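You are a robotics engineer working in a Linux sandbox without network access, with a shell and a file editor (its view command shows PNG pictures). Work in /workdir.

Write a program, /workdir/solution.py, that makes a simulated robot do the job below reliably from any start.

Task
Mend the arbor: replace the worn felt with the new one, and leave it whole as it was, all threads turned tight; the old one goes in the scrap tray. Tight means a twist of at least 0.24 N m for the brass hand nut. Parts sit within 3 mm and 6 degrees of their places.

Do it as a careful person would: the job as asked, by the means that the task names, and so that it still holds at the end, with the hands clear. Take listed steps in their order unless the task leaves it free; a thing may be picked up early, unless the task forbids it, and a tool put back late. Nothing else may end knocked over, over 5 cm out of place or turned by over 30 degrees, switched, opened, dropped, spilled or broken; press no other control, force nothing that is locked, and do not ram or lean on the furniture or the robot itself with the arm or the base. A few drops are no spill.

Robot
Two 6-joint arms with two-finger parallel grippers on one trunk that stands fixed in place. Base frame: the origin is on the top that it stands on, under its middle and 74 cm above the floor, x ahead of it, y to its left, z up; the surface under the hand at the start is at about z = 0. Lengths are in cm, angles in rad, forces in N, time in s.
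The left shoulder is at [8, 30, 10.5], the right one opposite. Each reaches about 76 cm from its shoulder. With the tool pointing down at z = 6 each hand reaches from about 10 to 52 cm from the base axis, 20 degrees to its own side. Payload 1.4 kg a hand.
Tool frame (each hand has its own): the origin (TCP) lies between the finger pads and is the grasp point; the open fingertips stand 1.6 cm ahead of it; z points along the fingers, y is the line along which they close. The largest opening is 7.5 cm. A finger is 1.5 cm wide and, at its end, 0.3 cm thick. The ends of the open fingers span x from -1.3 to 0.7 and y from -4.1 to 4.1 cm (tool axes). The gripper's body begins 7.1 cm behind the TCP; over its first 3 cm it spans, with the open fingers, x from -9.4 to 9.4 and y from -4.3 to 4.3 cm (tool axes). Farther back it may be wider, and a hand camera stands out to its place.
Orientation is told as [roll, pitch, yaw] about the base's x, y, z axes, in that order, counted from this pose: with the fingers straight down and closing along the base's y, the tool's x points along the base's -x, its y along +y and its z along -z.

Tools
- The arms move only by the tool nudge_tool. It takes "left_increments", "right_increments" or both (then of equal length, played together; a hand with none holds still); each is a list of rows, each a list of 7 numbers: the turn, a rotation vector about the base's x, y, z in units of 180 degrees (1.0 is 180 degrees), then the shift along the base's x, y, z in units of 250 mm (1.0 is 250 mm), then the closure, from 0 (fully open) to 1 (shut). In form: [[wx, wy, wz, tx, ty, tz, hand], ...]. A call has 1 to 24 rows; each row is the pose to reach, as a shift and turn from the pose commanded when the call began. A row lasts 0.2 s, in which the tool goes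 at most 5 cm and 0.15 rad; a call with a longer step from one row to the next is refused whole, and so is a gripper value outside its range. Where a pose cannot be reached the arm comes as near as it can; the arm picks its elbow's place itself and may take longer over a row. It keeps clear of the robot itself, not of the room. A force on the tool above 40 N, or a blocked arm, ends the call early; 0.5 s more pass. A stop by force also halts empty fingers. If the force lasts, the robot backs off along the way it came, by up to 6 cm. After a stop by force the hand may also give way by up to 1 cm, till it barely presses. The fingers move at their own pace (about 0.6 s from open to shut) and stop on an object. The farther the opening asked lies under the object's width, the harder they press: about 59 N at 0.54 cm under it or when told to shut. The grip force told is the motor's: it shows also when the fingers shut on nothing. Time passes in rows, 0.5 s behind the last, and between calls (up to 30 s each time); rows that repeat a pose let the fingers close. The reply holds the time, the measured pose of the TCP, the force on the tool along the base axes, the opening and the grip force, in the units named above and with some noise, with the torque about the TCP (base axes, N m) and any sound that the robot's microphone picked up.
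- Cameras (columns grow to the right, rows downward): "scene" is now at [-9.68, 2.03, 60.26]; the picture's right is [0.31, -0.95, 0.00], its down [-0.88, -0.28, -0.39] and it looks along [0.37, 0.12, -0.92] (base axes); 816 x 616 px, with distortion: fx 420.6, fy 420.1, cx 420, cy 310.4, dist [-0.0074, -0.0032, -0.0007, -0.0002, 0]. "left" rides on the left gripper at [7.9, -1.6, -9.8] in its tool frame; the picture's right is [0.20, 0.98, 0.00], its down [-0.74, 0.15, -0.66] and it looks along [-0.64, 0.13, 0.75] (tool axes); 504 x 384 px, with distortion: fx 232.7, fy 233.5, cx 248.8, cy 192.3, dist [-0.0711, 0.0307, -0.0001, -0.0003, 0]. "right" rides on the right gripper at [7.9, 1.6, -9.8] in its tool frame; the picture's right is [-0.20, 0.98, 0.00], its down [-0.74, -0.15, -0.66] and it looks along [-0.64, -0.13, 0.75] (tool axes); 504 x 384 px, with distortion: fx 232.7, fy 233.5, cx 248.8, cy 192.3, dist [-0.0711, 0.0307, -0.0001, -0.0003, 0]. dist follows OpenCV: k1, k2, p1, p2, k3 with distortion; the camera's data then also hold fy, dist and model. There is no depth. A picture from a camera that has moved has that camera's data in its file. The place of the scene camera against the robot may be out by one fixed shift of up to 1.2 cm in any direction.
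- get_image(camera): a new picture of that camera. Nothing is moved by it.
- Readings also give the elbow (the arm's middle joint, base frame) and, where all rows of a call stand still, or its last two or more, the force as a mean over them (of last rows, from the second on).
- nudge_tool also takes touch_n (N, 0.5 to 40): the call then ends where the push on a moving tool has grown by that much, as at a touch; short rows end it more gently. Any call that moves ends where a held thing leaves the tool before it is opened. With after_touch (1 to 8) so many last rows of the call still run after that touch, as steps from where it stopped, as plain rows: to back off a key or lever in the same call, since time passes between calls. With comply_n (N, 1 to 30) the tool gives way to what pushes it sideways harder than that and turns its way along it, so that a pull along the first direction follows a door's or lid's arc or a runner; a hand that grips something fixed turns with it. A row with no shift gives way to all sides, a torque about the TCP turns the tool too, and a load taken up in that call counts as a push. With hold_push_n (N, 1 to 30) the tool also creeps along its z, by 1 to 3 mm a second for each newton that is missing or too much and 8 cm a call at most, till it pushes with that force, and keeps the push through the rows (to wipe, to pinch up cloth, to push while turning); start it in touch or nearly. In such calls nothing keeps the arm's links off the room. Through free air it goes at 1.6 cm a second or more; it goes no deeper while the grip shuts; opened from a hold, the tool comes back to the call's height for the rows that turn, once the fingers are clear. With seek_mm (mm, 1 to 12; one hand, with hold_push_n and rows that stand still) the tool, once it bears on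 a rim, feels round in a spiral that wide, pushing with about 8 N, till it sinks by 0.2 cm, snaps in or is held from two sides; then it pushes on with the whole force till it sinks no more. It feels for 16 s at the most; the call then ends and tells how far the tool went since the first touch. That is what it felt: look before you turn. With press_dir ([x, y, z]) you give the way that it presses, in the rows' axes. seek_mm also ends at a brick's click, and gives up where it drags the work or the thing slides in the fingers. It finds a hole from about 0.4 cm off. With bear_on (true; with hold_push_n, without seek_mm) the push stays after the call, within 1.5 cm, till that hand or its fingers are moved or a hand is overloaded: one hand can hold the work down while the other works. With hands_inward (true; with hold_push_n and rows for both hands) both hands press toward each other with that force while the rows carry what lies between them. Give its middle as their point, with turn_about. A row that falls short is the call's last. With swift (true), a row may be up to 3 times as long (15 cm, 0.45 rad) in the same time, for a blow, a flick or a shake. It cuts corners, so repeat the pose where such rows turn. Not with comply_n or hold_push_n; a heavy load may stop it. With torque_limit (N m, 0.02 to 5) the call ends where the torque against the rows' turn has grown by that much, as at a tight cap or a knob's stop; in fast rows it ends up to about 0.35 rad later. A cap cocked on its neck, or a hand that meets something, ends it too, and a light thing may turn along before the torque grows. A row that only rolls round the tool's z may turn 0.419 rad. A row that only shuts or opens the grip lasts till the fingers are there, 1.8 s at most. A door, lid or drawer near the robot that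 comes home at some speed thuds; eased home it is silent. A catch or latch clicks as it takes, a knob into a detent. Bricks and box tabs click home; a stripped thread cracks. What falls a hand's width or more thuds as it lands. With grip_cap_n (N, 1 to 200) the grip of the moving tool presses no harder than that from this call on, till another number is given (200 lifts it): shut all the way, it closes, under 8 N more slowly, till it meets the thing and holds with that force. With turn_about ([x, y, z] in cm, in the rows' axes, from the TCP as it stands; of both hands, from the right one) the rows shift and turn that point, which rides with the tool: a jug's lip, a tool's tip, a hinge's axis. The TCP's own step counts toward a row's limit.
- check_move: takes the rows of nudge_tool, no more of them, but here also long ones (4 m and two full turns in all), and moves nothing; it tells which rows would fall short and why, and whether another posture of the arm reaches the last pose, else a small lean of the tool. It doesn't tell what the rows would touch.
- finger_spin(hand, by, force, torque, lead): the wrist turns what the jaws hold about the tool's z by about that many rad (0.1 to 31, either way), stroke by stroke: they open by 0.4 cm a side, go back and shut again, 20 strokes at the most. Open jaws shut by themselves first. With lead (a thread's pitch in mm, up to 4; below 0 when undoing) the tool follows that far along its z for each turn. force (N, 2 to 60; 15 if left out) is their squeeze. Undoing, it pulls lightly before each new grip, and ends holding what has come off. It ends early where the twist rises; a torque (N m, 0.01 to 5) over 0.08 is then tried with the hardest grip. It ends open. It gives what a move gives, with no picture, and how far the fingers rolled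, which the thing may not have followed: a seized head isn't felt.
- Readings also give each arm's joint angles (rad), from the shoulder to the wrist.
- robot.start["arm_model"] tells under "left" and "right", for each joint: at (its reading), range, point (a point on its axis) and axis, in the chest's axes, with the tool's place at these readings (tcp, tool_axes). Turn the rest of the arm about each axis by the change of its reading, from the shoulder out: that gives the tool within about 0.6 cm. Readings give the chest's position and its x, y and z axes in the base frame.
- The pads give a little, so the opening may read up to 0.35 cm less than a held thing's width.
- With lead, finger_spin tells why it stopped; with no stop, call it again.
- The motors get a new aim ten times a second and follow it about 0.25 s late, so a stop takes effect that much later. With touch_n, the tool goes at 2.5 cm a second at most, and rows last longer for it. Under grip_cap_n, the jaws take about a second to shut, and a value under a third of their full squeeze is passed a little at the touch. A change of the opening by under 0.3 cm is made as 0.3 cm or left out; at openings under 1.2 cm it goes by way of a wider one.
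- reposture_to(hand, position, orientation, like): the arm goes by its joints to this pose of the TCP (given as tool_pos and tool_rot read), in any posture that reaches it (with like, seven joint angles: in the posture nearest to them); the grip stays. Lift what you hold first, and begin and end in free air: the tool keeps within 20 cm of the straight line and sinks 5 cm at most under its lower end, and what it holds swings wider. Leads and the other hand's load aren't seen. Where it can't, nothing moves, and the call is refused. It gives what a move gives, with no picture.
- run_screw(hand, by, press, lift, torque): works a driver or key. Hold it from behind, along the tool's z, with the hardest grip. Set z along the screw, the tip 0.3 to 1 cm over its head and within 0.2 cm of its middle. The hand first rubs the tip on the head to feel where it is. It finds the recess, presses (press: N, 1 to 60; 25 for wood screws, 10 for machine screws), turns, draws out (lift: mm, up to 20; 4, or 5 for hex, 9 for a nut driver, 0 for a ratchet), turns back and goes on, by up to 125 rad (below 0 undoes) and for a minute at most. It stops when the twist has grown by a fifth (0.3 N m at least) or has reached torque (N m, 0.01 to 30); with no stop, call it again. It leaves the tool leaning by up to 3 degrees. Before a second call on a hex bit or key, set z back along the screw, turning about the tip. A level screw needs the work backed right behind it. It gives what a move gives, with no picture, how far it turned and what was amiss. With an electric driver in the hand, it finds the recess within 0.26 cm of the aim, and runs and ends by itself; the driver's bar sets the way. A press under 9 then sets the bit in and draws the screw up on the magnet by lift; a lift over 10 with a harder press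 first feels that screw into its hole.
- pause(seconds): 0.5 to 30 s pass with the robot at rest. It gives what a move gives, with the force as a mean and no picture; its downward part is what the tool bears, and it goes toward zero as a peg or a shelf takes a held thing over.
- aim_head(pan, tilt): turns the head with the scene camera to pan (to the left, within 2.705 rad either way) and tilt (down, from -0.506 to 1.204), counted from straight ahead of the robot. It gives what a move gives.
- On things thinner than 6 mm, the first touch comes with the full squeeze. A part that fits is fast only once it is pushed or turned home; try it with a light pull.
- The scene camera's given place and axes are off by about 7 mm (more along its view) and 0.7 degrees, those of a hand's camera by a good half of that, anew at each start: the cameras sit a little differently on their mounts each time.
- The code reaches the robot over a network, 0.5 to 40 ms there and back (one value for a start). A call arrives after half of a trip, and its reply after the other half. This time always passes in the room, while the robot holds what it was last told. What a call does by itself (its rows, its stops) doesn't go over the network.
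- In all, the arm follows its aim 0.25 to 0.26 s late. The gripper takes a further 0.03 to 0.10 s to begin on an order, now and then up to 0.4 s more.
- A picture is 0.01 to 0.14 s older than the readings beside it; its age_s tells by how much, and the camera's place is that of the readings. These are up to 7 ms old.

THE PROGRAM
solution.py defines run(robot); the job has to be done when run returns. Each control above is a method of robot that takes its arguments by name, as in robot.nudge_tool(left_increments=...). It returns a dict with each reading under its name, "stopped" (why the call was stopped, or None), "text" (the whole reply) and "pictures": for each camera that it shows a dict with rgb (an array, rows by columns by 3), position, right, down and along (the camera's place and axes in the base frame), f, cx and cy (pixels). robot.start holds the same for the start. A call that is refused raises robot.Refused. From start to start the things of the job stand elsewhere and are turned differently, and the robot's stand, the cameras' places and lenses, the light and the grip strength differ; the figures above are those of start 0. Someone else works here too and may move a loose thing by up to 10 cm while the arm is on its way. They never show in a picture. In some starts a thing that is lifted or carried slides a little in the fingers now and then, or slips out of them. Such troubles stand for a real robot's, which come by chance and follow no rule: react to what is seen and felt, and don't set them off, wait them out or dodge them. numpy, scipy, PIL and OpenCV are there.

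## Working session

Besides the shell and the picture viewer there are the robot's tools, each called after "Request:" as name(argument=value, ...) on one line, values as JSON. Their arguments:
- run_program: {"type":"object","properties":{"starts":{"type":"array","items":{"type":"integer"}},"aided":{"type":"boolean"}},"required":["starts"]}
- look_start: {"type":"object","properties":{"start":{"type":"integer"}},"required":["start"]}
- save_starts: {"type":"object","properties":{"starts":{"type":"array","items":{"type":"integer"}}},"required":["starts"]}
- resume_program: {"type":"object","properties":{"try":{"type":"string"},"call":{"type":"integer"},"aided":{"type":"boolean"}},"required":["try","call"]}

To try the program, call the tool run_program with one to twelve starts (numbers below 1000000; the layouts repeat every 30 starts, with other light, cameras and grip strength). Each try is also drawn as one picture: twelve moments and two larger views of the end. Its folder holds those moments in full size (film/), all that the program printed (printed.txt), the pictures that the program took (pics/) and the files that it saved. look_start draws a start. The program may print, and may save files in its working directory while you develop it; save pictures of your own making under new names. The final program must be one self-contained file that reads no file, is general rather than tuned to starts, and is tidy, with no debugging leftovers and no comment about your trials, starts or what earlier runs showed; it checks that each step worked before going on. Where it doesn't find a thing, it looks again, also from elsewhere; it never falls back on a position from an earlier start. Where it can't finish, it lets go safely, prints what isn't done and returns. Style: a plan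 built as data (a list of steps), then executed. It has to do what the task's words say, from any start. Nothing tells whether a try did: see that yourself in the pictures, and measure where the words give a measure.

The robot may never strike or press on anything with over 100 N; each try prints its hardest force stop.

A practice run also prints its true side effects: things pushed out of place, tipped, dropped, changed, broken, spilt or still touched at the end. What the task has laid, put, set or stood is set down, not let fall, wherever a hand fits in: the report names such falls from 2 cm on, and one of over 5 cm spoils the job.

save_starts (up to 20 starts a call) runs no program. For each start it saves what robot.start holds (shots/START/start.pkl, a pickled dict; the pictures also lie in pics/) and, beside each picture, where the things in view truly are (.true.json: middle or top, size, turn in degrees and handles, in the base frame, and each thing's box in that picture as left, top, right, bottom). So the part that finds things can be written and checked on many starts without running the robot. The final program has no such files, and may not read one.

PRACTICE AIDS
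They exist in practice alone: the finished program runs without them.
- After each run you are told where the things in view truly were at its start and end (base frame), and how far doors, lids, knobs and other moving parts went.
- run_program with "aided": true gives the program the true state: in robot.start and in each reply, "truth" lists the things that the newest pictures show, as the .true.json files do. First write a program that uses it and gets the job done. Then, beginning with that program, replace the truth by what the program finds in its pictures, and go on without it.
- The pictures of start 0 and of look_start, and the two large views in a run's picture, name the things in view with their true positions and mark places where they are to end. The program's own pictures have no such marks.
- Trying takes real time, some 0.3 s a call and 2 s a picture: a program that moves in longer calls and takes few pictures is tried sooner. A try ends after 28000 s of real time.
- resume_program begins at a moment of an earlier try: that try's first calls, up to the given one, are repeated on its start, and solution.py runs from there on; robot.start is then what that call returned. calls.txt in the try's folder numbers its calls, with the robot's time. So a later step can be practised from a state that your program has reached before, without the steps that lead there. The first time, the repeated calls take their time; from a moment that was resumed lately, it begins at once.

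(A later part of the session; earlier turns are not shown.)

```bash
cd /workdir; sed -n 1,420p src/50_job.py
```

```text
# ---------------------------------------------------------------- the job

GRIP_X = -0.15  # where along the tool's x a part is taken
SOFT_GRIP, FIRM_GRIP, HARDEST_GRIP = 8, 50, 150  # caps on the squeeze; the last is above what the fingers can do
HOVER = 16.8  # at this height the hand is clear of the arbor
REACH = 46.  # from the shoulder
PICKING_LEANS = np.array([0, -0.35, 0.35, -0.7, 0.7])
LEAN_LIMIT = 0.7
TOPPLE = 0.9  # a part that is let go with less tilt than this falls flat
STROKE = 3.2  # the nut's turn between two grips
THREAD_START = 13.05  # the height of the nut's underside where the thread takes
SEAT_TOLERANCE = 0.33
ENTRY_OFFSETS = (0, 0), (0.17, 0), (-0.17, 0), (0, 0.17), (0, -0.17)
RUNNING_TORQUE = 0.25
BEARING, PULLING = 0.9, -1.2  # how far under its place the soft arm is sent to load the nut
# The torque (N m as read, with the wrist's friction; below 0 undoing), the load, and how far the fingers may roll.
TWISTS = (0.65, BEARING, 0.7), (-0.42, PULLING, 0.35), (0.6, 0., 0.7)


def grasp_of(part, depth=None, tilt=0.):
    """A part's top face in the tool frame, with the fingertips so far down its side."""
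    square = Pose(np.array([GRIP_X, 0, FINGER_REACH - (depth or part.grip_depth)]), TOOL_DOWN)
    return square.moved(0, tilt * SIDEWAYS, middle_of(part, square))


def is_hooked(pose):
    """Whether a loose part hangs on the spindle's end."""
    return pose.p[2] > NEW_FELT.seat


def entry_way():
    """Shifts that lead down onto the spindle's end, round it in a spiral and back to its middle."""
    rows = np.arange(24)
    radius, depth = np.interp(rows, [3, 11, 18, 23], [0, 0.5, 0.5, 0]), np.interp(rows, [-1, 3, 23], [0, 0.6, 0.95])
    return np.c_[radius * np.cos(0.9 * rows), radius * np.sin(0.9 * rows), -depth]


def nearness(stations, other):
    return 2 * np.exp(-(Router.apart(stations, other) / 2.5) ** 2)


class Job:
    """What is known of the bench, and the things that the hand can do there."""

    def __init__(self, robot):
        self.robot, self.hand = robot, Hand(robot)
        self.shoulder = self.hand.chain.points[0] * [1, 1, 0]
        self.arbor = self.tray = self.leaflet = None
        self.scene_shift = np.zeros(3)
        self.stack = {part: part.seat + part.height for part in (WORN_FELT, FLANGE, NUT)}  # the heights of their tops
        self.loose = {}  # the poses of the parts that lie about
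        self.held = self.grasp = None  # the part in the fingers, and its pose in the tool frame
        self.cluttered = []  # places at which the mat was not bare
        self.doubted = []  # places of what looked like a part but was out of reach
        self.tried = []  # stations from which a part was to be taken

    # ------------------------------------------------------------ looking

    def overview(self):
        """A view from the head. The foot of its mast, which is the base frame's origin, shows how the camera's place is off."""
        view = View(take_picture(self.robot, 'scene'))
        guesses = [view.slid(mast_outline, upright(height * UP), 22)[0] for height in (0, -1.2, 1.2, -2.4, 2.4)]
        foot = best_of(view.fit(mast_outline, upright([0, 0, 0]), spread(1.5, 0.002, height=1.2), guess) for guess in guesses)
        if foot.support > 0.55:
            self.scene_shift = -foot.pose.p
        view.pose = view.pose.moved(self.scene_shift)
        view.mat = view.commonest_tint(grid((0, 28), (-20, 28), 0.7))
        return view

    def cover_known(self, view):
        """Leave out what the leaflet, the arbor and the held part hide."""
        view.cover(view.in_field(self.leaflet(leaflet_face())))
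        if not any(is_hooked(pose) for pose in self.loose.values()):
            view.cover(self.arbor(np.vstack([circle(0, 0, z, COLLAR_RADIUS, 12)[:, :3] for z in (2, NEW_FELT.seat)])))
            for part, top in self.stack.items():
                cover_part(view, part, self.arbor @ upright(top * UP))
        return self.cover_held(view)

    def cover_held(self, view):
        if self.held:
            cover_part(view, self.held, self.hand.tool @ self.grasp)
        return view

    def overviews(self):
        """Views from the head, turned one way after another."""
        yield self.overview()
        pan, tilt = self.robot.start['head pan, tilt']
        for turn, lift in ((-0.35, 0), (0.35, 0), (0, 0.2), (0, 0)):
            self.robot.aim_head(pan=pan + turn, tilt=tilt - lift)
            yield self.overview()

    def survey(self):
        """Find the arbor, the tray and the leaflet that stands behind them."""
        for view in self.overviews():
            found = [find(view, looks, BENCH) for looks in (arbor_looks(self.stack), TRAY_LOOKS, LEAFLET_LOOKS)]
            if all(found):
                self.arbor, self.tray, self.leaflet = found
                self.spot(NEW_FELT, self.cover_known(view), BENCH)
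                return
        raise Trouble('the arbor, the tray or the leaflet is not in sight')

    def free_places(self):
        """Places on the mat, and how far each is from the nearest thing, the bench's edge or the end of the arm's reach."""
        places = grid(*BENCH, 1.)
        room = [distance(solid, places) for solid in self.solids()] + [apart(places, place) for place in self.cluttered]
        room = np.min([*room, places[:, 0] - BENCH[0][0], REACH - apart(places, self.shoulder)], 0)
        return places[room > 3], room[room > 3]

    def spot(self, part, view, area, hooked=False, attitudes=(FLAT, ON_EDGE, LEANING)):
        """Note how a loose part lies, if it shows in this area: on the mat, or hooked on the spindle's end."""
        taken = [middle_of(other, pose) for other, pose in self.loose.items() if other is not part] + self.doubted
        floor = hooked * (SPINDLE_TOP + 0.4 - part.radius) * UP
        lowered = view.from_pose(view.pose.moved(-floor))
        found = find_part(lowered, part, area, taken, self.solids(part), [LEANING] if hooked else attitudes)
        if found:
            self.loose[part] = found.moved(floor)
        return bool(found)

    def spot_tray(self, view, area):
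        found = find(view, TRAY_LOOKS, area)
        if found:
            self.tray = found
        return bool(found)

    def views(self):
        """Views of the bench from one place after another."""
        yield self.hand.look()
        yield self.overview()
        for place in (self.hand.tool.p, self.arbor.p, (self.arbor.p + self.shoulder) / 2 + [6, 3, 0], self.tray.p):
            for roll in (0, 1.5, -1.5):
                if any(self.try_travel([*place[:2], height, roll]) for height in (HOVER, 13, 10)):
                    yield self.hand.look()
            yield self.overview()
        yield from self.overviews()

    def locate(self, part):
        """Look for a part, unless it is known where it is."""
        if part is self.held or part in self.stack or part in self.loose:
            return
        if apart(self.hand.tool.p, self.arbor.p) < 7 and self.on_spindle(part):
            return
        if not (any(self.spot(part, self.cover_known(view), BENCH) for view in self.views()) or self.on_spindle(part)):
            self.doubted.clear()
            raise Trouble(f'the {part.name} is nowhere to be seen')

    def on_spindle(self, part):
        """Look whether a part has come to rest on the spindle, level or cocked."""
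        self.travel([*self.arbor.p[:2], HOVER + 0.3, 0])
        level = self.gauge(part, np.arange(part.seat, SPINDLE_TOP + 0.3, 0.3) + part.height)
        return bool(level) or self.spot(part, self.hand.look(), around(self.arbor.p, 2), hooked=True)

    def confirm(self, part, view):
        """Make sure that a loose part lies where it should; if not, it counts as lost."""
        known = self.loose.pop(part)
        if not self.spot(part, view, around(middle_of(part, known), 2.5), is_hooked(known)):
            raise Trouble(f'the {part.name} is not where it should be')
        axis = self.loose[part].R[:, 2]
        if abs(axis[2]) < 0.5 and axis @ known.R[:, 2] < 0:  # on edge its two faces are hard to tell apart
            self.loose[part] = turned_over(part, self.loose[part])

    def check_bench(self, view, place, without=None):
        """Make sure that no loose part has been moved to near this place."""
        for part, known in list(self.loose.items()):
            if part not in (WORN_FELT, without) and self.spot(part, view, around(place, 9), attitudes=[FLAT]):
                if apart(self.loose[part].p, known.p) > 2:
                    raise Trouble(f'the {part.name} has been moved')
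                self.loose[part] = known

    def calibrate(self):
        """Learn where the camera sits on the hand, and how the arm's readings are off, from above the arbor."""
        self.hand.open()
        toward = unit(self.shoulder - self.arbor.p)
        stations = [[*(self.arbor.p + back * toward)[:2], HOVER, roll] for back, roll in ((4, 0), (2, 0.7), (2, -0.7), (0, 0))]
        if not any(self.try_travel(station, room=0.) and self.first_sighting() for station in stations):
            raise Trouble('the hand does not see its fingers and the arbor')
        for roll in (1.4, -1.4):
            self.travel([*self.arbor.p[:2], HOVER, roll])
            self.sight_arbor(self.hand.look(), SPINDLE_TOP + 1)

    def first_sighting(self):
        """Find the fingers and the arbor in the hand's picture, with no earlier sighting to go by; returns whether both show."""
        hand = self.hand
        fingers = fit_camera_mount(hand.picture(), hand.told_mount, hand.gap)
        if fingers.support < 0.6:
            return False
        hand.mount = fingers.pose
        view = hand.look()
        hand.mat = view.mat = view.commonest_tint(self.free_places()[0])
        plate = arbor_looks(self.stack)._replace(yaws=[heading(self.arbor.R[:, 0])])
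        fit = best_of(fit_arbor_afresh(view, self.stack, guess) for guess, _ in likely_places(view, plate, around(self.arbor.p, 5)))
        if fit.support < 0.6:
            return False
        hand.sightings.clear()
        hand.learn(self.arbor @ fit.pose.inverse @ hand.tool)
        return True

    def sight_arbor(self, view, below=NEW_FELT.seat + 0.1):
        """The arbor's pose as the hand sees it from where it is, by its edges below this height."""
        hand, outline = self.hand, arbor_outline(self.stack, high=below)
        start = self.cover_held(view).slid(outline, self.arbor, 5)[0]
        fit = view.fit(outline, self.arbor, spread(0.15, 0.006), start, hand.tool.p)
        if fit.support < 0.5:
            raise Unseen('the arbor does not look as it should')
        true_tool = self.arbor @ fit.pose.inverse @ hand.tool
        if not self.held:
            hand.learn(true_tool)
        return hand.tool @ true_tool.inverse @ self.arbor

    def gauge(self, part, tops):
        """See how high the topmost part sits on the spindle, near one of these heights. Returns the arbor's pose, or None."""
        view = self.hand.look()
        arbor = self.sight_arbor(view) if self.stack else self.sight_arbor(view, COLLAR_TOP)
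        view, rim = view.from_pose(self.hand.tool @ self.hand.mount), circle(0, 0, -RIM_BEVEL, part.radius, 64)
        play = spread(0.05, 0.01, height=0.3)
        fit = best_of(view.fit(lambda eye: rim, arbor @ upright(top * UP), play, reaches=(5, 4, 3, 2, 2)) for top in tops)
        if fit.support < 0.48:
            return None
        self.stack[part] = arbor.inverse(fit.pose.p)[2]
        return arbor

    def regauge(self, part):
        """The same for a part that should be there; if it is not, it counts as lost."""
        arbor = self.gauge(part, self.stack[part] + np.array([0, -0.3, 0.3]))
        if not arbor:
            del self.stack[part]
            raise Trouble(f'the {part.name} does not show in its place on the spindle')
        return arbor

    def check_grasp(self):
        """See how the held part lies in the fingers; returns the view."""
        hand, part = self.hand, self.held
        if hand.gap < 1.6 * part.radius:
            raise Slip(f'the {part.name} is no longer in the fingers')
        view = hand.look()
        local = View(view.picture, hand.mount)
        cover_hand(local, upright([0, 0, 0]), hand.gap)
        outline = part_outline(part, min(1, (hand.gap + 0.15) / (2 * part.radius)) if part.soft else 1)

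        def fit_near(guess, radius, tilt):
            return local.fit(outline, guess, [0.4, 0.02, 0.3, 0.003, tilt, 0.003], local.slid(outline, guess, radius)[0])
        fit = fit_near(self.grasp, 6, 0.08)
        if fit.support < 0.65:
            guesses = [self.grasp.moved([0, 0, sag], [0, tilt, 0]) for sag in (0, 0.5) for tilt in (-0.3, -0.15, 0, 0.15, 0.3)]
            fit = best_of([fit, *(fit_near(guess, 20, 0.08) for guess in guesses)])
        if fit.support < 0.45:
            raise Askew(f'the {part.name} lies askew in the fingers')
        if np.linalg.norm(self.grasp.way_to(fit.pose)[1]) < 0.05:
            fit = fit_near(Pose(fit.pose.p, self.grasp.R), 2, 0.003)
        self.grasp = fit.pose
        return view

    # ------------------------------------------------------------ getting about

    @property
    def roll(self):
        return self.router().station(self.hand.tool)[3]

    @property
    def slant(self):
        return tilt_in(np.eye(3), self.grasp.R[:, 2])

    def solids(self, without=None):
        """All that the hand has to keep clear of."""
        x, y, z = TRAY
        board = self.leaflet.moved(0, LEAFLET_LEAN * self.leaflet.R[:, 1])
        solids = [box(self.arbor, [0, 0, BOLT_TOP / 2], [*PLATE[:2], BOLT_TOP / 2]), Solid(upright(self.shoulder), *ARM_FOOT),
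                  box(board, [0.3, 0, 0], [1.1, LEAFLET_HALF_WIDTH + 0.3, LEAFLET_LENGTH]),
                  box(board, [8, 0, 0], [8, LEAFLET_STRUT_HALF_WIDTH, LEAFLET_LENGTH]), BEYOND_BENCH]
        for side in (-1, 1):
            solids += [box(self.tray, [side * x, 0, z / 2], [0.4, y, z / 2]), box(self.tray, [0, side * y, z / 2], [x, 0.4, z / 2])]
        solids += [post([0, 0], *step) for step in MAST[1:]] + [post(self.shoulder, *step) for step in SHOULDER]
        solids += [post(self.arbor.p, *step) for step in ((3, 2.6), (NEW_FELT.seat, COLLAR_RADIUS), (SPINDLE_TOP, 1.5))]
        solids += [post(self.arbor.p, top, part.radius) for part, top in self.stack.items()]
        return solids + [post(middle_of(part, pose), rims_of(part, pose)[:, 2].max(), part.radius)
                         for part, pose in self.loose.items() if part is not without]

    def router(self, gap=None, without=None):
        shape = hand_shape(self.hand.gap if gap is None else gap)
        if self.held:
            shape = np.vstack([shape, rims_of(self.held, self.grasp, (0.5, 1))])
        return Router(self.hand, shape, self.solids(without))

    def try_travel(self, station, room=1.):
        router, goal = self.router(), np.r_[station, 0.]
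        way = router.clearance(goal[None])[0] > room and router.route(goal)
        if way:
            self.hand.go(*way, pace=3.2)
        return bool(way)

    def travel(self, station):
        if not self.try_travel(station, room=0.):
            raise Trouble('there is no clear way')

    def come_above(self, stations, router, merit):
        """Go to above the best of these low stations to which the hand can come straight down; returns its number."""
        above = stations.copy()
        above[:, 2] = np.maximum(TRAVEL_HEIGHTS[0], stations[:, 2] + 4.2)
        room = np.min([router.clearance(stations + share * (above - stations)) for share in np.linspace(0, 1, 4)], 0)
        usable = (room > 0.1) & (router.points(stations)[..., 2].min(1) > -0.1) & router.reachable(stations) & router.reachable(above)
        ease = np.minimum(room, 2.5) + 2 * np.minimum(room, 0.6) - 0.3 * np.abs(stations[:, 3])
        merit = np.where(usable, merit + ease, -np.inf)
        for _ in range(min(12, usable.sum())):
            best = merit.argmax()
            way = self.router().route(above[best])
            if way and self.hand.can_follow(way + router.poses(stations[[best]])):
                self.hand.go(*way, pace=3.2)
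                return best
            merit -= nearness(stations, stations[best])
            merit[best] = -np.inf
        raise OutOfReach('the hand cannot get down there')

    def tool_for(self, place, lever, axes):
        """The tool pose that puts this point of the tool frame at the place, with these axes as far as the wrist allows."""
        axes = self.hand.nearest(Pose(place - axes @ lever, axes)).R
        return Pose(place - axes @ lever, axes)

    def on_axis(self, arbor, underside, part, grasp, roll):
        """The tool pose that has a grasped part upright on the arbor's axis, with its underside at this height."""
        axes = pointing_down(self.hand.chain.bearing(self.arbor.p) + roll)
        axes = rotation(np.cross(axes @ grasp.R[:, 2], UP)) @ axes
        return arbor @ self.arbor.inverse @ self.tool_for(self.arbor(underside * UP), grasp(-part.height * UP), axes)

    def steer(self, aim, tolerance, tries=4):
        """Look and move until the tool is where aim() wants it."""
        for _ in range(tries):
            goal = aim()
            shift, turn = self.hand.tool.way_to(goal)
            if np.linalg.norm(shift * [1, 1, 0.6]) < tolerance and np.linalg.norm(turn[:2]) < 0.015:
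                break
            self.hand.go(goal, pace=1., dither=True)
            if self.hand.force[2] > 12:
                raise Trouble('the hand has met something')
        return goal

    def rise_to(self, height, pace=1.):
        if self.hand.tool.p[2] < height - 0.3:
            self.hand.rise(height - self.hand.tool.p[2], pace=pace)

    # ------------------------------------------------------------ taking and laying down

    def grip(self, part, depth=None, axis=UP, force=None):
        self.hand.shut(force or (SOFT_GRIP if part.soft else FIRM_GRIP))
        if not 0.8 < self.hand.gap / (2 * part.radius) < 1.04:
            raise Trouble(f'the fingers did not close on the {part.name}')
        self.held, self.grasp = part, grasp_of(part, depth, tilt_in(self.hand.tool.R, axis))

    def let_go(self):
        self.hand.open(2 * self.held.radius + 1.3)
        self.held = self.grasp = None

    def fetch(self, part):
        """Get a part into the fingers, upright, from wherever it is."""
        self.locate(part)
        if part in self.loose:
            self.pick_up(part)
        elif part in self.stack:
            self.unscrew() if part is NUT else self.take_off(part)
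        if abs(self.slant) > 0.17:
            raise Askew(f'the {part.name} lies slanted in the fingers')

    def lift_off(self):
        del self.stack[self.held]
        self.rise_to(HOVER, 0.8)
        self.check_grasp()

    def take_off(self, part):
        hand, grasp = self.hand, grasp_of(part)
        hand.open()
        self.travel([*self.arbor.p[:2], HOVER, 0])
        self.steer(lambda: self.on_axis(self.sight_arbor(hand.look()), self.stack[part] - part.height, part, grasp, 0), 0.1)
        self.grip(part)
        self.lift_off()

    def come_to_pick(self, part):
        """Go to above a loose part, turned so that the fingers can close across it; returns the station and the depth."""
        router, lying = self.router(without=part), self.loose[part]
        choices = product(np.linspace(-ROLL_LIMIT, ROLL_LIMIT, 39), PICKING_LEANS, (part.grip_depth, 0.8))
        rolls, leans, depths = np.array(list(choices)).T
        stations = np.c_[np.tile(middle_of(part, lying), (len(rolls), 1)), rolls, leans]
        axes = router.axes(stations)
        stations[:, :3] -= np.einsum('nij,nj->ni', axes, [middle_of(part, grasp_of(part, depth)) for depth in depths])
        skew, slant = np.abs(axes[:, :, 1] @ lying.R[:, 2]), np.abs(tilt_in(axes, lying.R[:, 2]))
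        facing = np.abs(axes @ unit(self.hand.mount.p) @ lying.R[:, 2])
        merit = depths - 5 * np.abs(leans) - 8 * np.maximum(0, slant - LEAN_LIMIT - TOPPLE) - 8 * skew + 5 * np.minimum(facing, 0.5)
        merit -= sum(nearness(stations, other) for other in self.tried)
        square = np.flatnonzero(skew < 0.3)
        best = square[self.come_above(stations[square], router, merit[square])]
        self.tried.append(stations[best])
        return stations[best], depths[best]

    def pick_up(self, part):
        hand = self.hand
        hand.open(2 * part.radius + 1.7)
        station, depth = self.come_to_pick(part)
        axes, height, seeming = self.router().axes(station[None])[0], hand.tool.p[2], self.loose[part].R[:, 2]

        def aim(above):
            view = self.cover_known(hand.look())
            self.check_bench(view, station, part)
            self.confirm(part, view)
            if seeming @ self.loose[part].R[:, 2] < 0.92:
                raise Trouble(f'the {part.name} lies otherwise than it seemed')
            return self.tool_for(middle_of(part, self.loose[part]) + above * UP, middle_of(part, grasp_of(part, depth)), axes)
        clear = rims_of(part, self.loose[part])[:, 2].max() + FINGER_REACH + 0.5 - station[2]
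        hand.go(self.steer(lambda: aim(clear), 0.15).moved(-clear * UP), pace=0.6)
        hand.go(aim(0), pace=0.6)
        self.grip(part, depth, self.loose[part].R[:, 2])
        del self.loose[part]
        self.rise_to(height)
        self.check_grasp()

    def come_over(self, places, floor, merit=0.):
        """Carry the held part to above the best of these places, as upright as can be; returns that place."""
        lean = np.clip(-self.slant, -LEAN_LIMIT, LEAN_LIMIT)
        height = floor - (rims_of(self.held, self.grasp) @ pointing_down(0., lean).T)[:, 2].min()
        rolls = np.linspace(-1.6, 1.6, 9)
        stations = np.array([[*place[:2], height, roll, lean] for place in places for roll in rolls])
        best = self.come_above(stations, self.router(OPENING), np.repeat(merit + np.zeros(len(places)), len(rolls)))
```

```bash
cd /workdir; sed -n 420,640p src/50_job.py
```

```text
        best = self.come_above(stations, self.router(OPENING), np.repeat(merit + np.zeros(len(places)), len(rolls)))
        return np.array([*stations[best, :2], floor])

    def set_down(self, place):
        """Lower the held part until it rests at this place, let go, and see that it lies there."""
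        hand, part, height = self.hand, self.held, self.hand.tool.p[2]
        axes = pointing_down(heading(-hand.tool.R[:, 0]), np.clip(-self.slant, -LEAN_LIMIT, LEAN_LIMIT))
        goal = self.tool_for(place, middle_of(part, self.grasp), axes)
        goal = goal.moved((place[2] - rims_of(part, goal @ self.grasp)[:, 2].min()) * UP)
        hand.go(goal.moved(UP), pace=1.5)
        hand.go(goal.moved(-0.15 * UP), pace=0.3)
        self.loose[part] = goal @ self.grasp
        self.let_go()
        self.rise_to(height, 1.5)
        self.confirm(part, self.cover_known(hand.look()))

    def bare_place(self):
        """Carry the held part to above a bare and roomy place on the mat; returns that place."""
        patch = np.vstack([circle(0, 0, 0, radius, 8 * radius)[:, :3] for radius in (1, 2, 3)])
        for _ in range(4):
            places, room = self.free_places()
            merit = np.minimum(room, 7) - 0.3 * apart(places, self.arbor.p)
            best = np.argsort(-merit)[:120:3]
            place = self.come_over(places[best], 0., merit[best])
            view = self.cover_known(self.check_grasp())
            if Patches(view, MAT).lack(place + patch) < 0.14:
                return place
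            self.check_bench(view, place)
            self.cluttered.append(place)
        raise Trouble('there is no bare place on the mat')

    def lay_aside(self, part):
        self.fetch(part)
        self.set_down(self.bare_place())

    def in_tray(self, part):
        return part in self.loose and np.all(np.abs(self.tray.inverse(self.loose[part].p)[:2]) < TRAY[:2] - part.radius / 2)

    def scrap(self, part):
        try:
            self.fetch(part)
        except OutOfReach:
            if self.in_tray(part):
                return
            raise
        place = self.come_over([self.tray.p], TRAY_FLOOR)
        if not self.spot_tray(self.cover_known(self.check_grasp()), around(place, 2.5)):
            any(self.spot_tray(self.cover_known(view), BENCH) for view in self.views())
            raise Trouble('the tray is not where it was')
        self.set_down(self.tray(TRAY_FLOOR * UP))

    # ------------------------------------------------------------ the spindle

    def aim_over_spindle(self, underside, roll):
        arbor = self.sight_arbor(self.check_grasp())
        return self.on_axis(arbor, underside, self.held, self.grasp, roll)

    def enter_spindle(self, roll):
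        """Bring the held part's hole onto the spindle's end, circling with a light push as it comes down."""
        hand = self.hand
        self.travel([*self.arbor.p[:2], HOVER + 0.3, roll])
        for offset in ENTRY_OFFSETS:
            self.steer(lambda: self.aim_over_spindle(SPINDLE_TOP + 0.35, roll) @ upright([*offset, 0]), 0.08, 5)
            start = hand.tool
            hand.go(*(start.moved(way) for way in entry_way()))
            if hand.tool.way_to(self.aim_over_spindle(SPINDLE_TOP - 0.18, roll))[0][2] > 0:
                return
            hand.rise(1., pace=0.4)
        raise Askew(f'the {self.held.name} does not go onto the spindle')

    def is_seated(self, part):
        return part in self.stack and abs(self.stack[part] - part.height - part.seat) < SEAT_TOLERANCE

    def slip_on(self, part):
        """Slide a part down the spindle, and see that it sits on its seat."""
        self.fetch(part)
        self.enter_spindle(0)
        self.hand.go(self.on_axis(self.arbor, part.seat - 0.1, part, self.grasp, 0), pace=0.4)
        self.let_go()
        self.stack[part] = part.seat + part.height
        self.rise_to(self.stack[part] + 3.5, 1.5)
        self.regauge(part)
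        if not self.is_seated(part):
            raise Trouble(f'the {part.name} is not on its seat')
        self.stack[part] = part.seat + part.height
        self.rise_to(HOVER, 1.5)

    # ------------------------------------------------------------ the thread

    def turn_nut(self, angle, sink=0., step=0.14, **options):
        """Turn the held nut about its axis, following the thread. Returns why it stopped early."""
        start = self.hand.tool
        hub = start(self.grasp.p)
        poses = [start.moved((share * angle * THREAD_PITCH / (2 * np.pi) - sink) * UP, share * angle * UP, hub)
                 for share in np.linspace(0, 1, 1 + int(np.ceil(abs(angle) / step)))[1:]]
        stopped = self.hand.follow(poses, **options)
        turned = wrap(start.way_to(self.hand.tool)[1][2] - angle / 2) + angle / 2
        self.stack[NUT] = max(NUT.seat + NUT.height, self.stack[NUT] + turned * THREAD_PITCH / (2 * np.pi))
        return stopped

    def regrip_nut(self, roll, force=FIRM_GRIP):
        """Open, roll the hand to here, see how high the nut is, and take it again."""
        hand, grasp = self.hand, grasp_of(NUT)
        if self.held:
            self.let_go()
        if apart(hand.tool.p, self.arbor.p) < 0.6 and hand.tool.p[2] < self.stack[NUT] + FINGER_REACH:
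            rolls = np.linspace(self.roll, roll, 2 + int(abs(roll - self.roll) / 0.143))[1:]
            hand.go(*(self.on_axis(self.arbor, self.stack[NUT] - NUT.height, NUT, grasp, between) for between in rolls))
        else:
            hand.open()
            self.travel([*self.arbor.p[:2], HOVER + 0.3, roll])
        for _ in range(3):
            arbor = self.regauge(NUT)
            goal = self.on_axis(arbor, self.stack[NUT] - NUT.height, NUT, grasp, roll)
            miss = np.linalg.norm(goal.p - hand.tool.p)
            if miss > 0.12:
                hand.go(goal, pace=1.)
            if miss < 0.5:
                break
        self.grip(NUT, force=force)

    def nut_comes_off(self):
        """Pull lightly; the hand goes back if the nut stays."""
        hand, start = self.hand, self.hand.tool
        hand.rise(-PULLING, pace=0.3)
        if hand.tool.p[2] - start.p[2] > 0.5:
            return True
        hand.rise(PULLING, pace=0.4)
        return False

    def unscrew(self):
        for _ in range(24):
            self.regrip_nut(-STROKE / 2)
            self.turn_nut(STROKE)
            if self.stack[NUT] - NUT.height > THREAD_START - 0.15 and self.nut_comes_off():
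                return self.lift_off()
        raise Trouble('the nut does not come off')

    def screw_on(self, part):
        """Start the nut on the thread, unless it is on, and run it down until it stops on its seat."""
        self.locate(part)
        if part not in self.stack:
            self.fetch(part)
            self.enter_spindle(STROKE / 2)
            self.stack[part] = THREAD_START + part.height
            self.turn_nut(-STROKE)
            if self.nut_comes_off():
                self.lift_off()
                raise Trouble('the thread has not taken')
        for _ in range(24):
            self.regrip_nut(STROKE / 2)
            if not self.is_seated(part):
                self.turn_nut(-STROKE, 0.1, torque_limit=RUNNING_TORQUE)
            elif self.turn_nut(-STROKE, BEARING, 0.05, torque_limit=RUNNING_TORQUE):
                return
        raise Trouble('the nut does not run down to its seat')

    def ease_nut(self):
        """Undo the nut by a turn and run it down anew."""
        for _ in range(2):
            self.regrip_nut(-STROKE / 2)
            self.turn_nut(STROKE, BEARING)
        self.screw_on(NUT)

    def twist_nut(self, torque, load, play):
        """Take the nut anew and turn it by small steps until it bears this torque; returns whether it did so within the play."""
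        hand = self.hand
        self.regrip_nut(self.roll if -0.9 < self.roll < 1.3 else 0.5, HARDEST_GRIP)
        start = self.roll
        if load:
            hand.rise(-load, pace=0.3)
        for _ in range(45):
            self.turn_nut(-0.02 * np.sign(torque))
            if hand.moment[2] / torque > 1 or abs(self.roll - start) > play:
                break
        stood = hand.moment[2] / torque > 1
        self.let_go()
        return stood

    def tighten(self, part):
        """Draw the nut up while bearing down on it, prove under a pull that it does not come undone, and draw it up once more."""
        if not self.is_seated(part):
            self.screw_on(part)
        if not all([self.twist_nut(*twist) for twist in TWISTS]):
            raise Jammed('the nut does not stay tight')

    # ------------------------------------------------------------ ending and mending

    def withdraw(self):
        """Take the hand to the roomiest place in front of its shoulder."""
        self.hand.open()
        self.rise_to(HOVER + 0.5)
        places, router = self.shoulder + grid((14, 22), (-10, 0), 2, HOVER), self.router()
        stations = np.pad(places, ((0, 0), (0, 2)))
        self.travel(max(stations[router.reachable(stations)], key=lambda station: router.clearance(station[None]))[:4])

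    def recover(self, trouble, wanted=None):
        """Come back to a state from which a step can be tried again."""
        hand, part = self.hand, self.held
        if part and (part in self.stack or hand.gap < 1.6 * part.radius or isinstance(trouble, Slip)):
            self.let_go()
        if not self.held:
            hand.open()
        if self.arbor:
            self.rise_to(HOVER + 0.3 if apart(hand.tool.p, self.arbor.p) < 3 else TRAVEL_HEIGHTS[0])
        if isinstance(trouble, Askew) and self.held:
            self.set_down(self.bare_place())
        if isinstance(trouble, OutOfReach) and wanted in self.loose:  # it may be something else that looks like it
            self.doubted.append(self.loose.pop(wanted).p)
        if isinstance(trouble, Unseen):
            self.calibrate()
        if isinstance(trouble, Jammed):
            self.ease_nut()

    def give_up(self):
        """Lay down what the hand holds, and take the hand away from it."""
        for _ in range(3):
            with suppress(Trouble, self.robot.Refused):
                return self.recover(Askew())
```

```bash
cd /workdir; cat src/10_geometry.py
```

```text
"""Replace the worn felt on the polishing arbor. Lengths in cm, angles in rad, forces in N.

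The head's camera finds the things on the bench; the left hand does the work, guided by its own camera, on whose
pictures the outlines of the things are laid. The steps are listed in PLAN, at the end.
"""
from collections import namedtuple
from contextlib import suppress
from copy import copy
from functools import cached_property
from itertools import product

import cv2
import numpy as np
from scipy.sparse.csgraph import dijkstra
from scipy.spatial.transform import Rotation

# ---------------------------------------------------------------- shapes

Colour = namedtuple('Colour', 'tint tolerance')  # as View.tint gives it, less the mat's
MAT = Colour((-0.1, 0., 0.), (0.6, 0.07, 0.09))
BRASS = Colour((-0.2, 0.38, -0.58), (1.1, 0.2, 0.28))
STEEL = Colour((0.3, 0.17, 0.125), (1.3, 0.09, 0.09))
SOOT = Colour((-0.95, 0.22, 0.), (0.8, 0.12, 0.12))
CREAM = Colour((0.7, 0.21, -0.01), (0.6, 0.1, 0.11))
PAPER = Colour((0.7, 0.18, 0.06), (0.45, 0.08, 0.08))
ORANGE = Colour((-0.3, 0.93, -0.85), (1.2, 0.38, 0.8))
BLUE = Colour((-0.2, -0.04, 0.21), (0.6, 0.1, 0.11))

# A part is a disc with a hole, and its pose is that of its top face. wall is the height of its outer wall, boss the radius of
# a collar under that, seat the height of its underside on the arbor, grip_depth how far down its side the fingertips go.
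Part = namedtuple('Part', 'name colour radius height wall boss hole seat grip_depth soft')
NUT = Part('brass hand nut', BRASS, 1.825, 1.9, 1.38, 1.16, 0.63, 12.0, 1.45, False)
FLANGE = Part('steel flange', STEEL, 2.135, 1.1, 1.03, 0, 0.625, 10.9, 0.85, False)
WORN_FELT = Part('worn felt', SOOT, 2.91, 2.5, 2.44, 0, 0.64, 8.4, 1.8, True)
NEW_FELT = Part('new felt', CREAM, 2.91, 2.5, 2.44, 0, 0.64, 8.4, 1.8, True)
RIM_BEVEL, HOLE_BEVEL, KNURL = 0.07, 0.11, 0.07

PLATE = np.array([4.5, 5.5, 1.22])  # the arbor's foot: half its sides, and its height
BOLT_X, BOLT_Y, BOLT_RADIUS, BOLT_LOW, BOLT_TOP = 3.3, 4.3, 0.675, 1.39, 1.54
COLLAR_RADIUS, COLLAR_TOP = 2.25, 5.56
SPINDLE_RADIUS, SPINDLE_TOP = 0.58, 13.4
THREAD_PITCH = 0.175
TRAY = np.array([6.5, 6.0, 3.0])  # likewise
TRAY_FLOOR = 0.4
LEAFLET_HALF_WIDTH, LEAFLET_STRUT_HALF_WIDTH, LEAFLET_LENGTH, LEAFLET_LEAN = 21., 15., 29.7, 0.47
MAST = (4., 5.), (6., 5.), (10.3, 3.7), (60., 2.2)  # heights and radii of the head's mast
SHOULDER = (15.5, 5.5), (20., 2.5)
ARM_FOOT = np.array([0, 7, 5.7]), 4.5  # with the room that the robot keeps round it

OPENING = 7.5
FINGER_REACH = 1.6  # beyond the tool's origin
FINGER_EDGE = np.array([[-4.39, 0.18, -2.66], [-0.66, -0.04, 1.36], [0.51, 0.01, 1.58],
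                        [0.54, 0.28, 1.60], [0.59, 0.74, -1.19], [0.60, 2.51, -5.43]])
SIDEWAYS, UP = np.eye(3)[1:]
TOOL_DOWN = np.diag([-1., 1., -1.])


class Pose(namedtuple('Pose', 'p R')):
    """A rigid placement: position p and axes R (columns)."""

    def __matmul__(self, other):
        return Pose(self.p + self.R @ other.p, self.R @ other.R)

    def __call__(self, points):
        return np.asarray(points, float) @ self.R.T + self.p

    @property
    def inverse(self):
        return Pose(-self.R.T @ self.p, self.R.T)

    def moved(self, shift, turn=(0, 0, 0), pivot=None):
        pivot = self.p if pivot is None else pivot
        R = rotation(turn)
        return Pose(pivot + R @ (self.p - pivot) + shift, R @ self.R)

    def way_to(self, other):
        return other.p - self.p, Rotation.from_matrix(other.R @ self.R.T).as_rotvec()


def rotation(vector):
    return Rotation.from_rotvec(vector).as_matrix()


def square_up(matrix):
    u, _, vt = np.linalg.svd(matrix)
    return u @ vt


def upright(position, yaw=0.):
    return Pose(np.array(position, float), rotation(yaw * UP))


def pointing_down(yaw, lean=0.):
    """Tool axes for fingers that point down, but for a lean about the line along which they close."""
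    return rotation(np.multiply.outer(yaw, UP)) @ TOOL_DOWN @ rotation(np.multiply.outer(lean, SIDEWAYS))


def tilt_in(axes, direction):
    """How far a direction is tilted, about the tool's y, from pointing back along the fingers."""
    local = direction @ axes
    return np.arctan2(-local[..., 0], -local[..., 2])


def levelled(pose):
    return upright([*pose.p[:2], 0], heading(pose.R[:, 0]))


def heading(vector):
    return np.arctan2(vector[..., 1], vector[..., 0])


def unit(vectors):
    return vectors / (np.linalg.norm(vectors, axis=-1, keepdims=True) + 1e-12)


def wrap(angle):
    return (angle + np.pi) % (2 * np.pi) - np.pi


def line(a, b, n):
    """Edge points, as rows of place and direction. An outline is a function that gives those seen from an eye's place."""
    a, b = np.array(a, float), np.array(b, float)
    share = (np.arange(n) + 0.5) / n
    return np.c_[a + share[:, None] * (b - a), np.tile(unit(b - a), (n, 1))]


def circle(x, y, z, radius, n):
    angle = np.linspace(0, 2 * np.pi, n, endpoint=False)
    c, s, zero = np.cos(angle), np.sin(angle), np.zeros(n)
    return np.c_[x + radius * c, y + radius * s, z + zero, -s, c, zero]


def rectangle(x, y, z, n, corner=0.):
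    sides = [line([k * x, corner - y, z], [k * x, y - corner, z], n) for k in (-1, 1)]
    return np.vstack(sides + [line([corner - x, k * y, z], [x - corner, k * y, z], n) for k in (-1, 1)])


def grid(xs, ys, step, z=0.):
    x, y = np.meshgrid(np.arange(xs[0], xs[1] + 1e-6, step), np.arange(ys[0], ys[1] + 1e-6, step))
    return np.c_[x.ravel(), y.ravel(), np.full(x.size, z)]


def flanks(low, high, radius, eye, n):
    """The two lines along which an upright cylinder ends as seen from the eye."""
    half = np.arccos(min(1, radius / np.hypot(*eye[:2])))
    ends = [radius * np.array([np.cos(a), np.sin(a)]) for a in heading(eye) + np.array([-half, half])]
    return np.vstack([line([*end, low], [*end, high], n) for end in ends])


def unhidden(edges, eye, solids):
    """The edge points that no cylinder (x, y, low, high, radius) hides."""
    point = edges[:, :3]
    ray = eye - point
    ray[:, 2] = np.where(np.abs(ray[:, 2]) < 1e-6, 1e-6, ray[:, 2])
    seen = np.ones(len(point), bool)
    for x, y, low, high, radius in solids:
        ends = np.clip((np.array([[low + 0.04], [high - 0.04]]) - point[:, 2]) / ray[:, 2], 0, 1)
        first, last = ends.min(0), ends.max(0)
        off = point[:, :2] - [x, y]
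        nearest = np.clip(-(off * ray[:, :2]).sum(1) / ((ray[:, :2] ** 2).sum(1) + 1e-9), first, last)
        seen &= (last == first) | (np.linalg.norm(off + nearest[:, None] * ray[:, :2], axis=1) > radius - 0.04)
    return edges[seen]


def middle_of(part, pose):
    return pose(-part.wall / 2 * UP)


def rims_of(part, pose, shares=(1,)):
    rims = (0, part.radius), (-part.wall, part.radius), (-part.height, part.boss or part.radius)
    return pose(np.vstack([circle(0, 0, z, share * radius, 16)[:, :3] for z, radius in rims for share in shares]))


def turned_over(part, pose):
    return pose.moved(0, np.pi * pose.R[:, 1], middle_of(part, pose))


def wall_edges(part, top, eye):
    """The edges of a part's outer wall, and the solid that this wall is."""
    low, high = top - part.wall, top - RIM_BEVEL
    rims = circle(0, 0, high, part.radius, 64), circle(0, 0, low, part.radius, 56)
    return np.vstack([*rims, flanks(low, high, part.radius, eye, int(2 * part.wall))]), (0, 0, low, high, part.radius)


def hole_edges(part, top, eye):
    """The near mouth of a part's hole, and what shows of the far one."""
    near, far = sorted((top - HOLE_BEVEL, top - part.height + HOLE_BEVEL), key=lambda z: abs(eye[2] - z))
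    if abs(eye[2] - near) < 0.25 * np.hypot(*eye[:2]):
        return np.zeros((0, 6))
    mouth, end = (circle(0, 0, z, part.hole, 20) for z in (near, far))
    at_mouth = end[:, :2] + (eye[:2] - end[:, :2]) * (near - far) / (eye[2] - far)
    return np.vstack([mouth, end[np.linalg.norm(at_mouth, axis=1) < part.hole - 0.15]])


def part_outline(part, squash=1.):
    """Outline of a loose part about the middle of its top face, squashed along its y."""
    def outline(eye):
        knurl_shows = part is NUT and unit(eye)[2] < 0.5
        edges, wall = wall_edges(part._replace(radius=part.radius - KNURL * knurl_shows), 0, eye)
        boss = 0, 0, -part.height, -part.wall, part.boss
        if part.boss:
            edges = np.vstack([edges, circle(0, 0, RIM_BEVEL - part.height, part.boss, 48)])
        return np.vstack([unhidden(edges, eye, [wall, boss]), hole_edges(part, 0, eye)]) * np.tile([1, squash, 1], 2)
    return outline


def lying_outline(part):
    """The same for a part on the bench. The flange's polished wall mirrors the mat, so only its face shows from above."""
    face = np.vstack([circle(0, 0, -RIM_BEVEL, part.radius, 56), circle(0, 0, -HOLE_BEVEL, part.hole + 0.03, 28)])
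    return lambda eye: face if part is FLANGE and eye[2] > 0.4 * np.hypot(*eye[:2]) else part_outline(part)(eye)


def arbor_outline(stack, low=0., high=np.inf):
    """Outline of the arbor about the foot of its axis; stack maps its parts to the heights of their tops."""
    stack = dict(stack)

    def outline(eye):
        x, y, z = PLATE
        edges = [circle(0, 0, COLLAR_TOP, COLLAR_RADIUS, 40), rectangle(x, y, z, 15, 0.7)]
        solids = [(0, 0, z, 3, 2.6), (0, 0, 3, COLLAR_TOP, COLLAR_RADIUS), (0, 0, COLLAR_TOP, 7.8, 1.3),
                  (0, 0, 7.8, NEW_FELT.seat, FLANGE.radius), (0, 0, NEW_FELT.seat, 13, SPINDLE_RADIUS)]
        for bolt in product((-BOLT_X, BOLT_X), (-BOLT_Y, BOLT_Y)):
            edges += [circle(*bolt, top, BOLT_RADIUS, 12) for top in (BOLT_LOW, BOLT_TOP)]
            solids.append((*bolt, z, BOLT_TOP, BOLT_RADIUS))
        for wall, solid in (wall_edges(part, top, eye) for part, top in stack.items()):
            edges.append(wall)
            solids.append(solid)
        if not stack:
            edges.append(circle(0, 0, NEW_FELT.seat, FLANGE.radius, 56))
        if NUT not in stack:
            bare = max([NEW_FELT.seat, *stack.values()])
            edges += [circle(0, 0, SPINDLE_TOP, 0.53, 16), flanks(bare, 13, SPINDLE_RADIUS, eye, 6)]
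        edges = unhidden(np.vstack(edges), eye, solids)
        if NUT in stack:
            edges = np.vstack([edges, hole_edges(NUT, stack[NUT], eye)])
        return edges[(edges[:, 2] >= low) & (edges[:, 2] <= high)]
    return outline


def mast_outline(eye):
    rim = circle(0, 0, *MAST[0], 64)
    return rim[rim[:, 0] > -3.5]


def tray_outline(eye):
    return rectangle(*TRAY, 24, 1.2)


def on_leaflet(across, up):
    """A point of the leaflet's face, from the middle of its foot; the leaflet leans back along x."""
    return [up * np.sin(LEAFLET_LEAN), across, up * np.cos(LEAFLET_LEAN)]


def leaflet_corners(margin=0.):
    half, low, high = LEAFLET_HALF_WIDTH + margin, -margin, LEAFLET_LENGTH + margin
    return np.array([on_leaflet(*corner) for corner in ((-half, low), (half, low), (half, high), (-half, high))])


def leaflet_border(margin=0., n=30):
    corners = leaflet_corners(margin)
    return np.vstack([line(a, b, n) for a, b in zip(corners, np.roll(corners, 1, 0))])


def leaflet_face():
    return np.array([on_leaflet(*point[:2]) for point in grid((-LEAFLET_HALF_WIDTH, LEAFLET_HALF_WIDTH), (0, LEAFLET_LENGTH), 0.7)])


def finger_outline(gap):
    pieces = []
    for side in (-1, 1):
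        corner = (FINGER_EDGE + [0, gap / 2, 0]) * [1, side, 1]
        pieces += [line(a, b, n) for a, b, n in zip(corner, corner[1:], (24, 5, 2, 12, 18))]
    return lambda eye: np.vstack(pieces)
```

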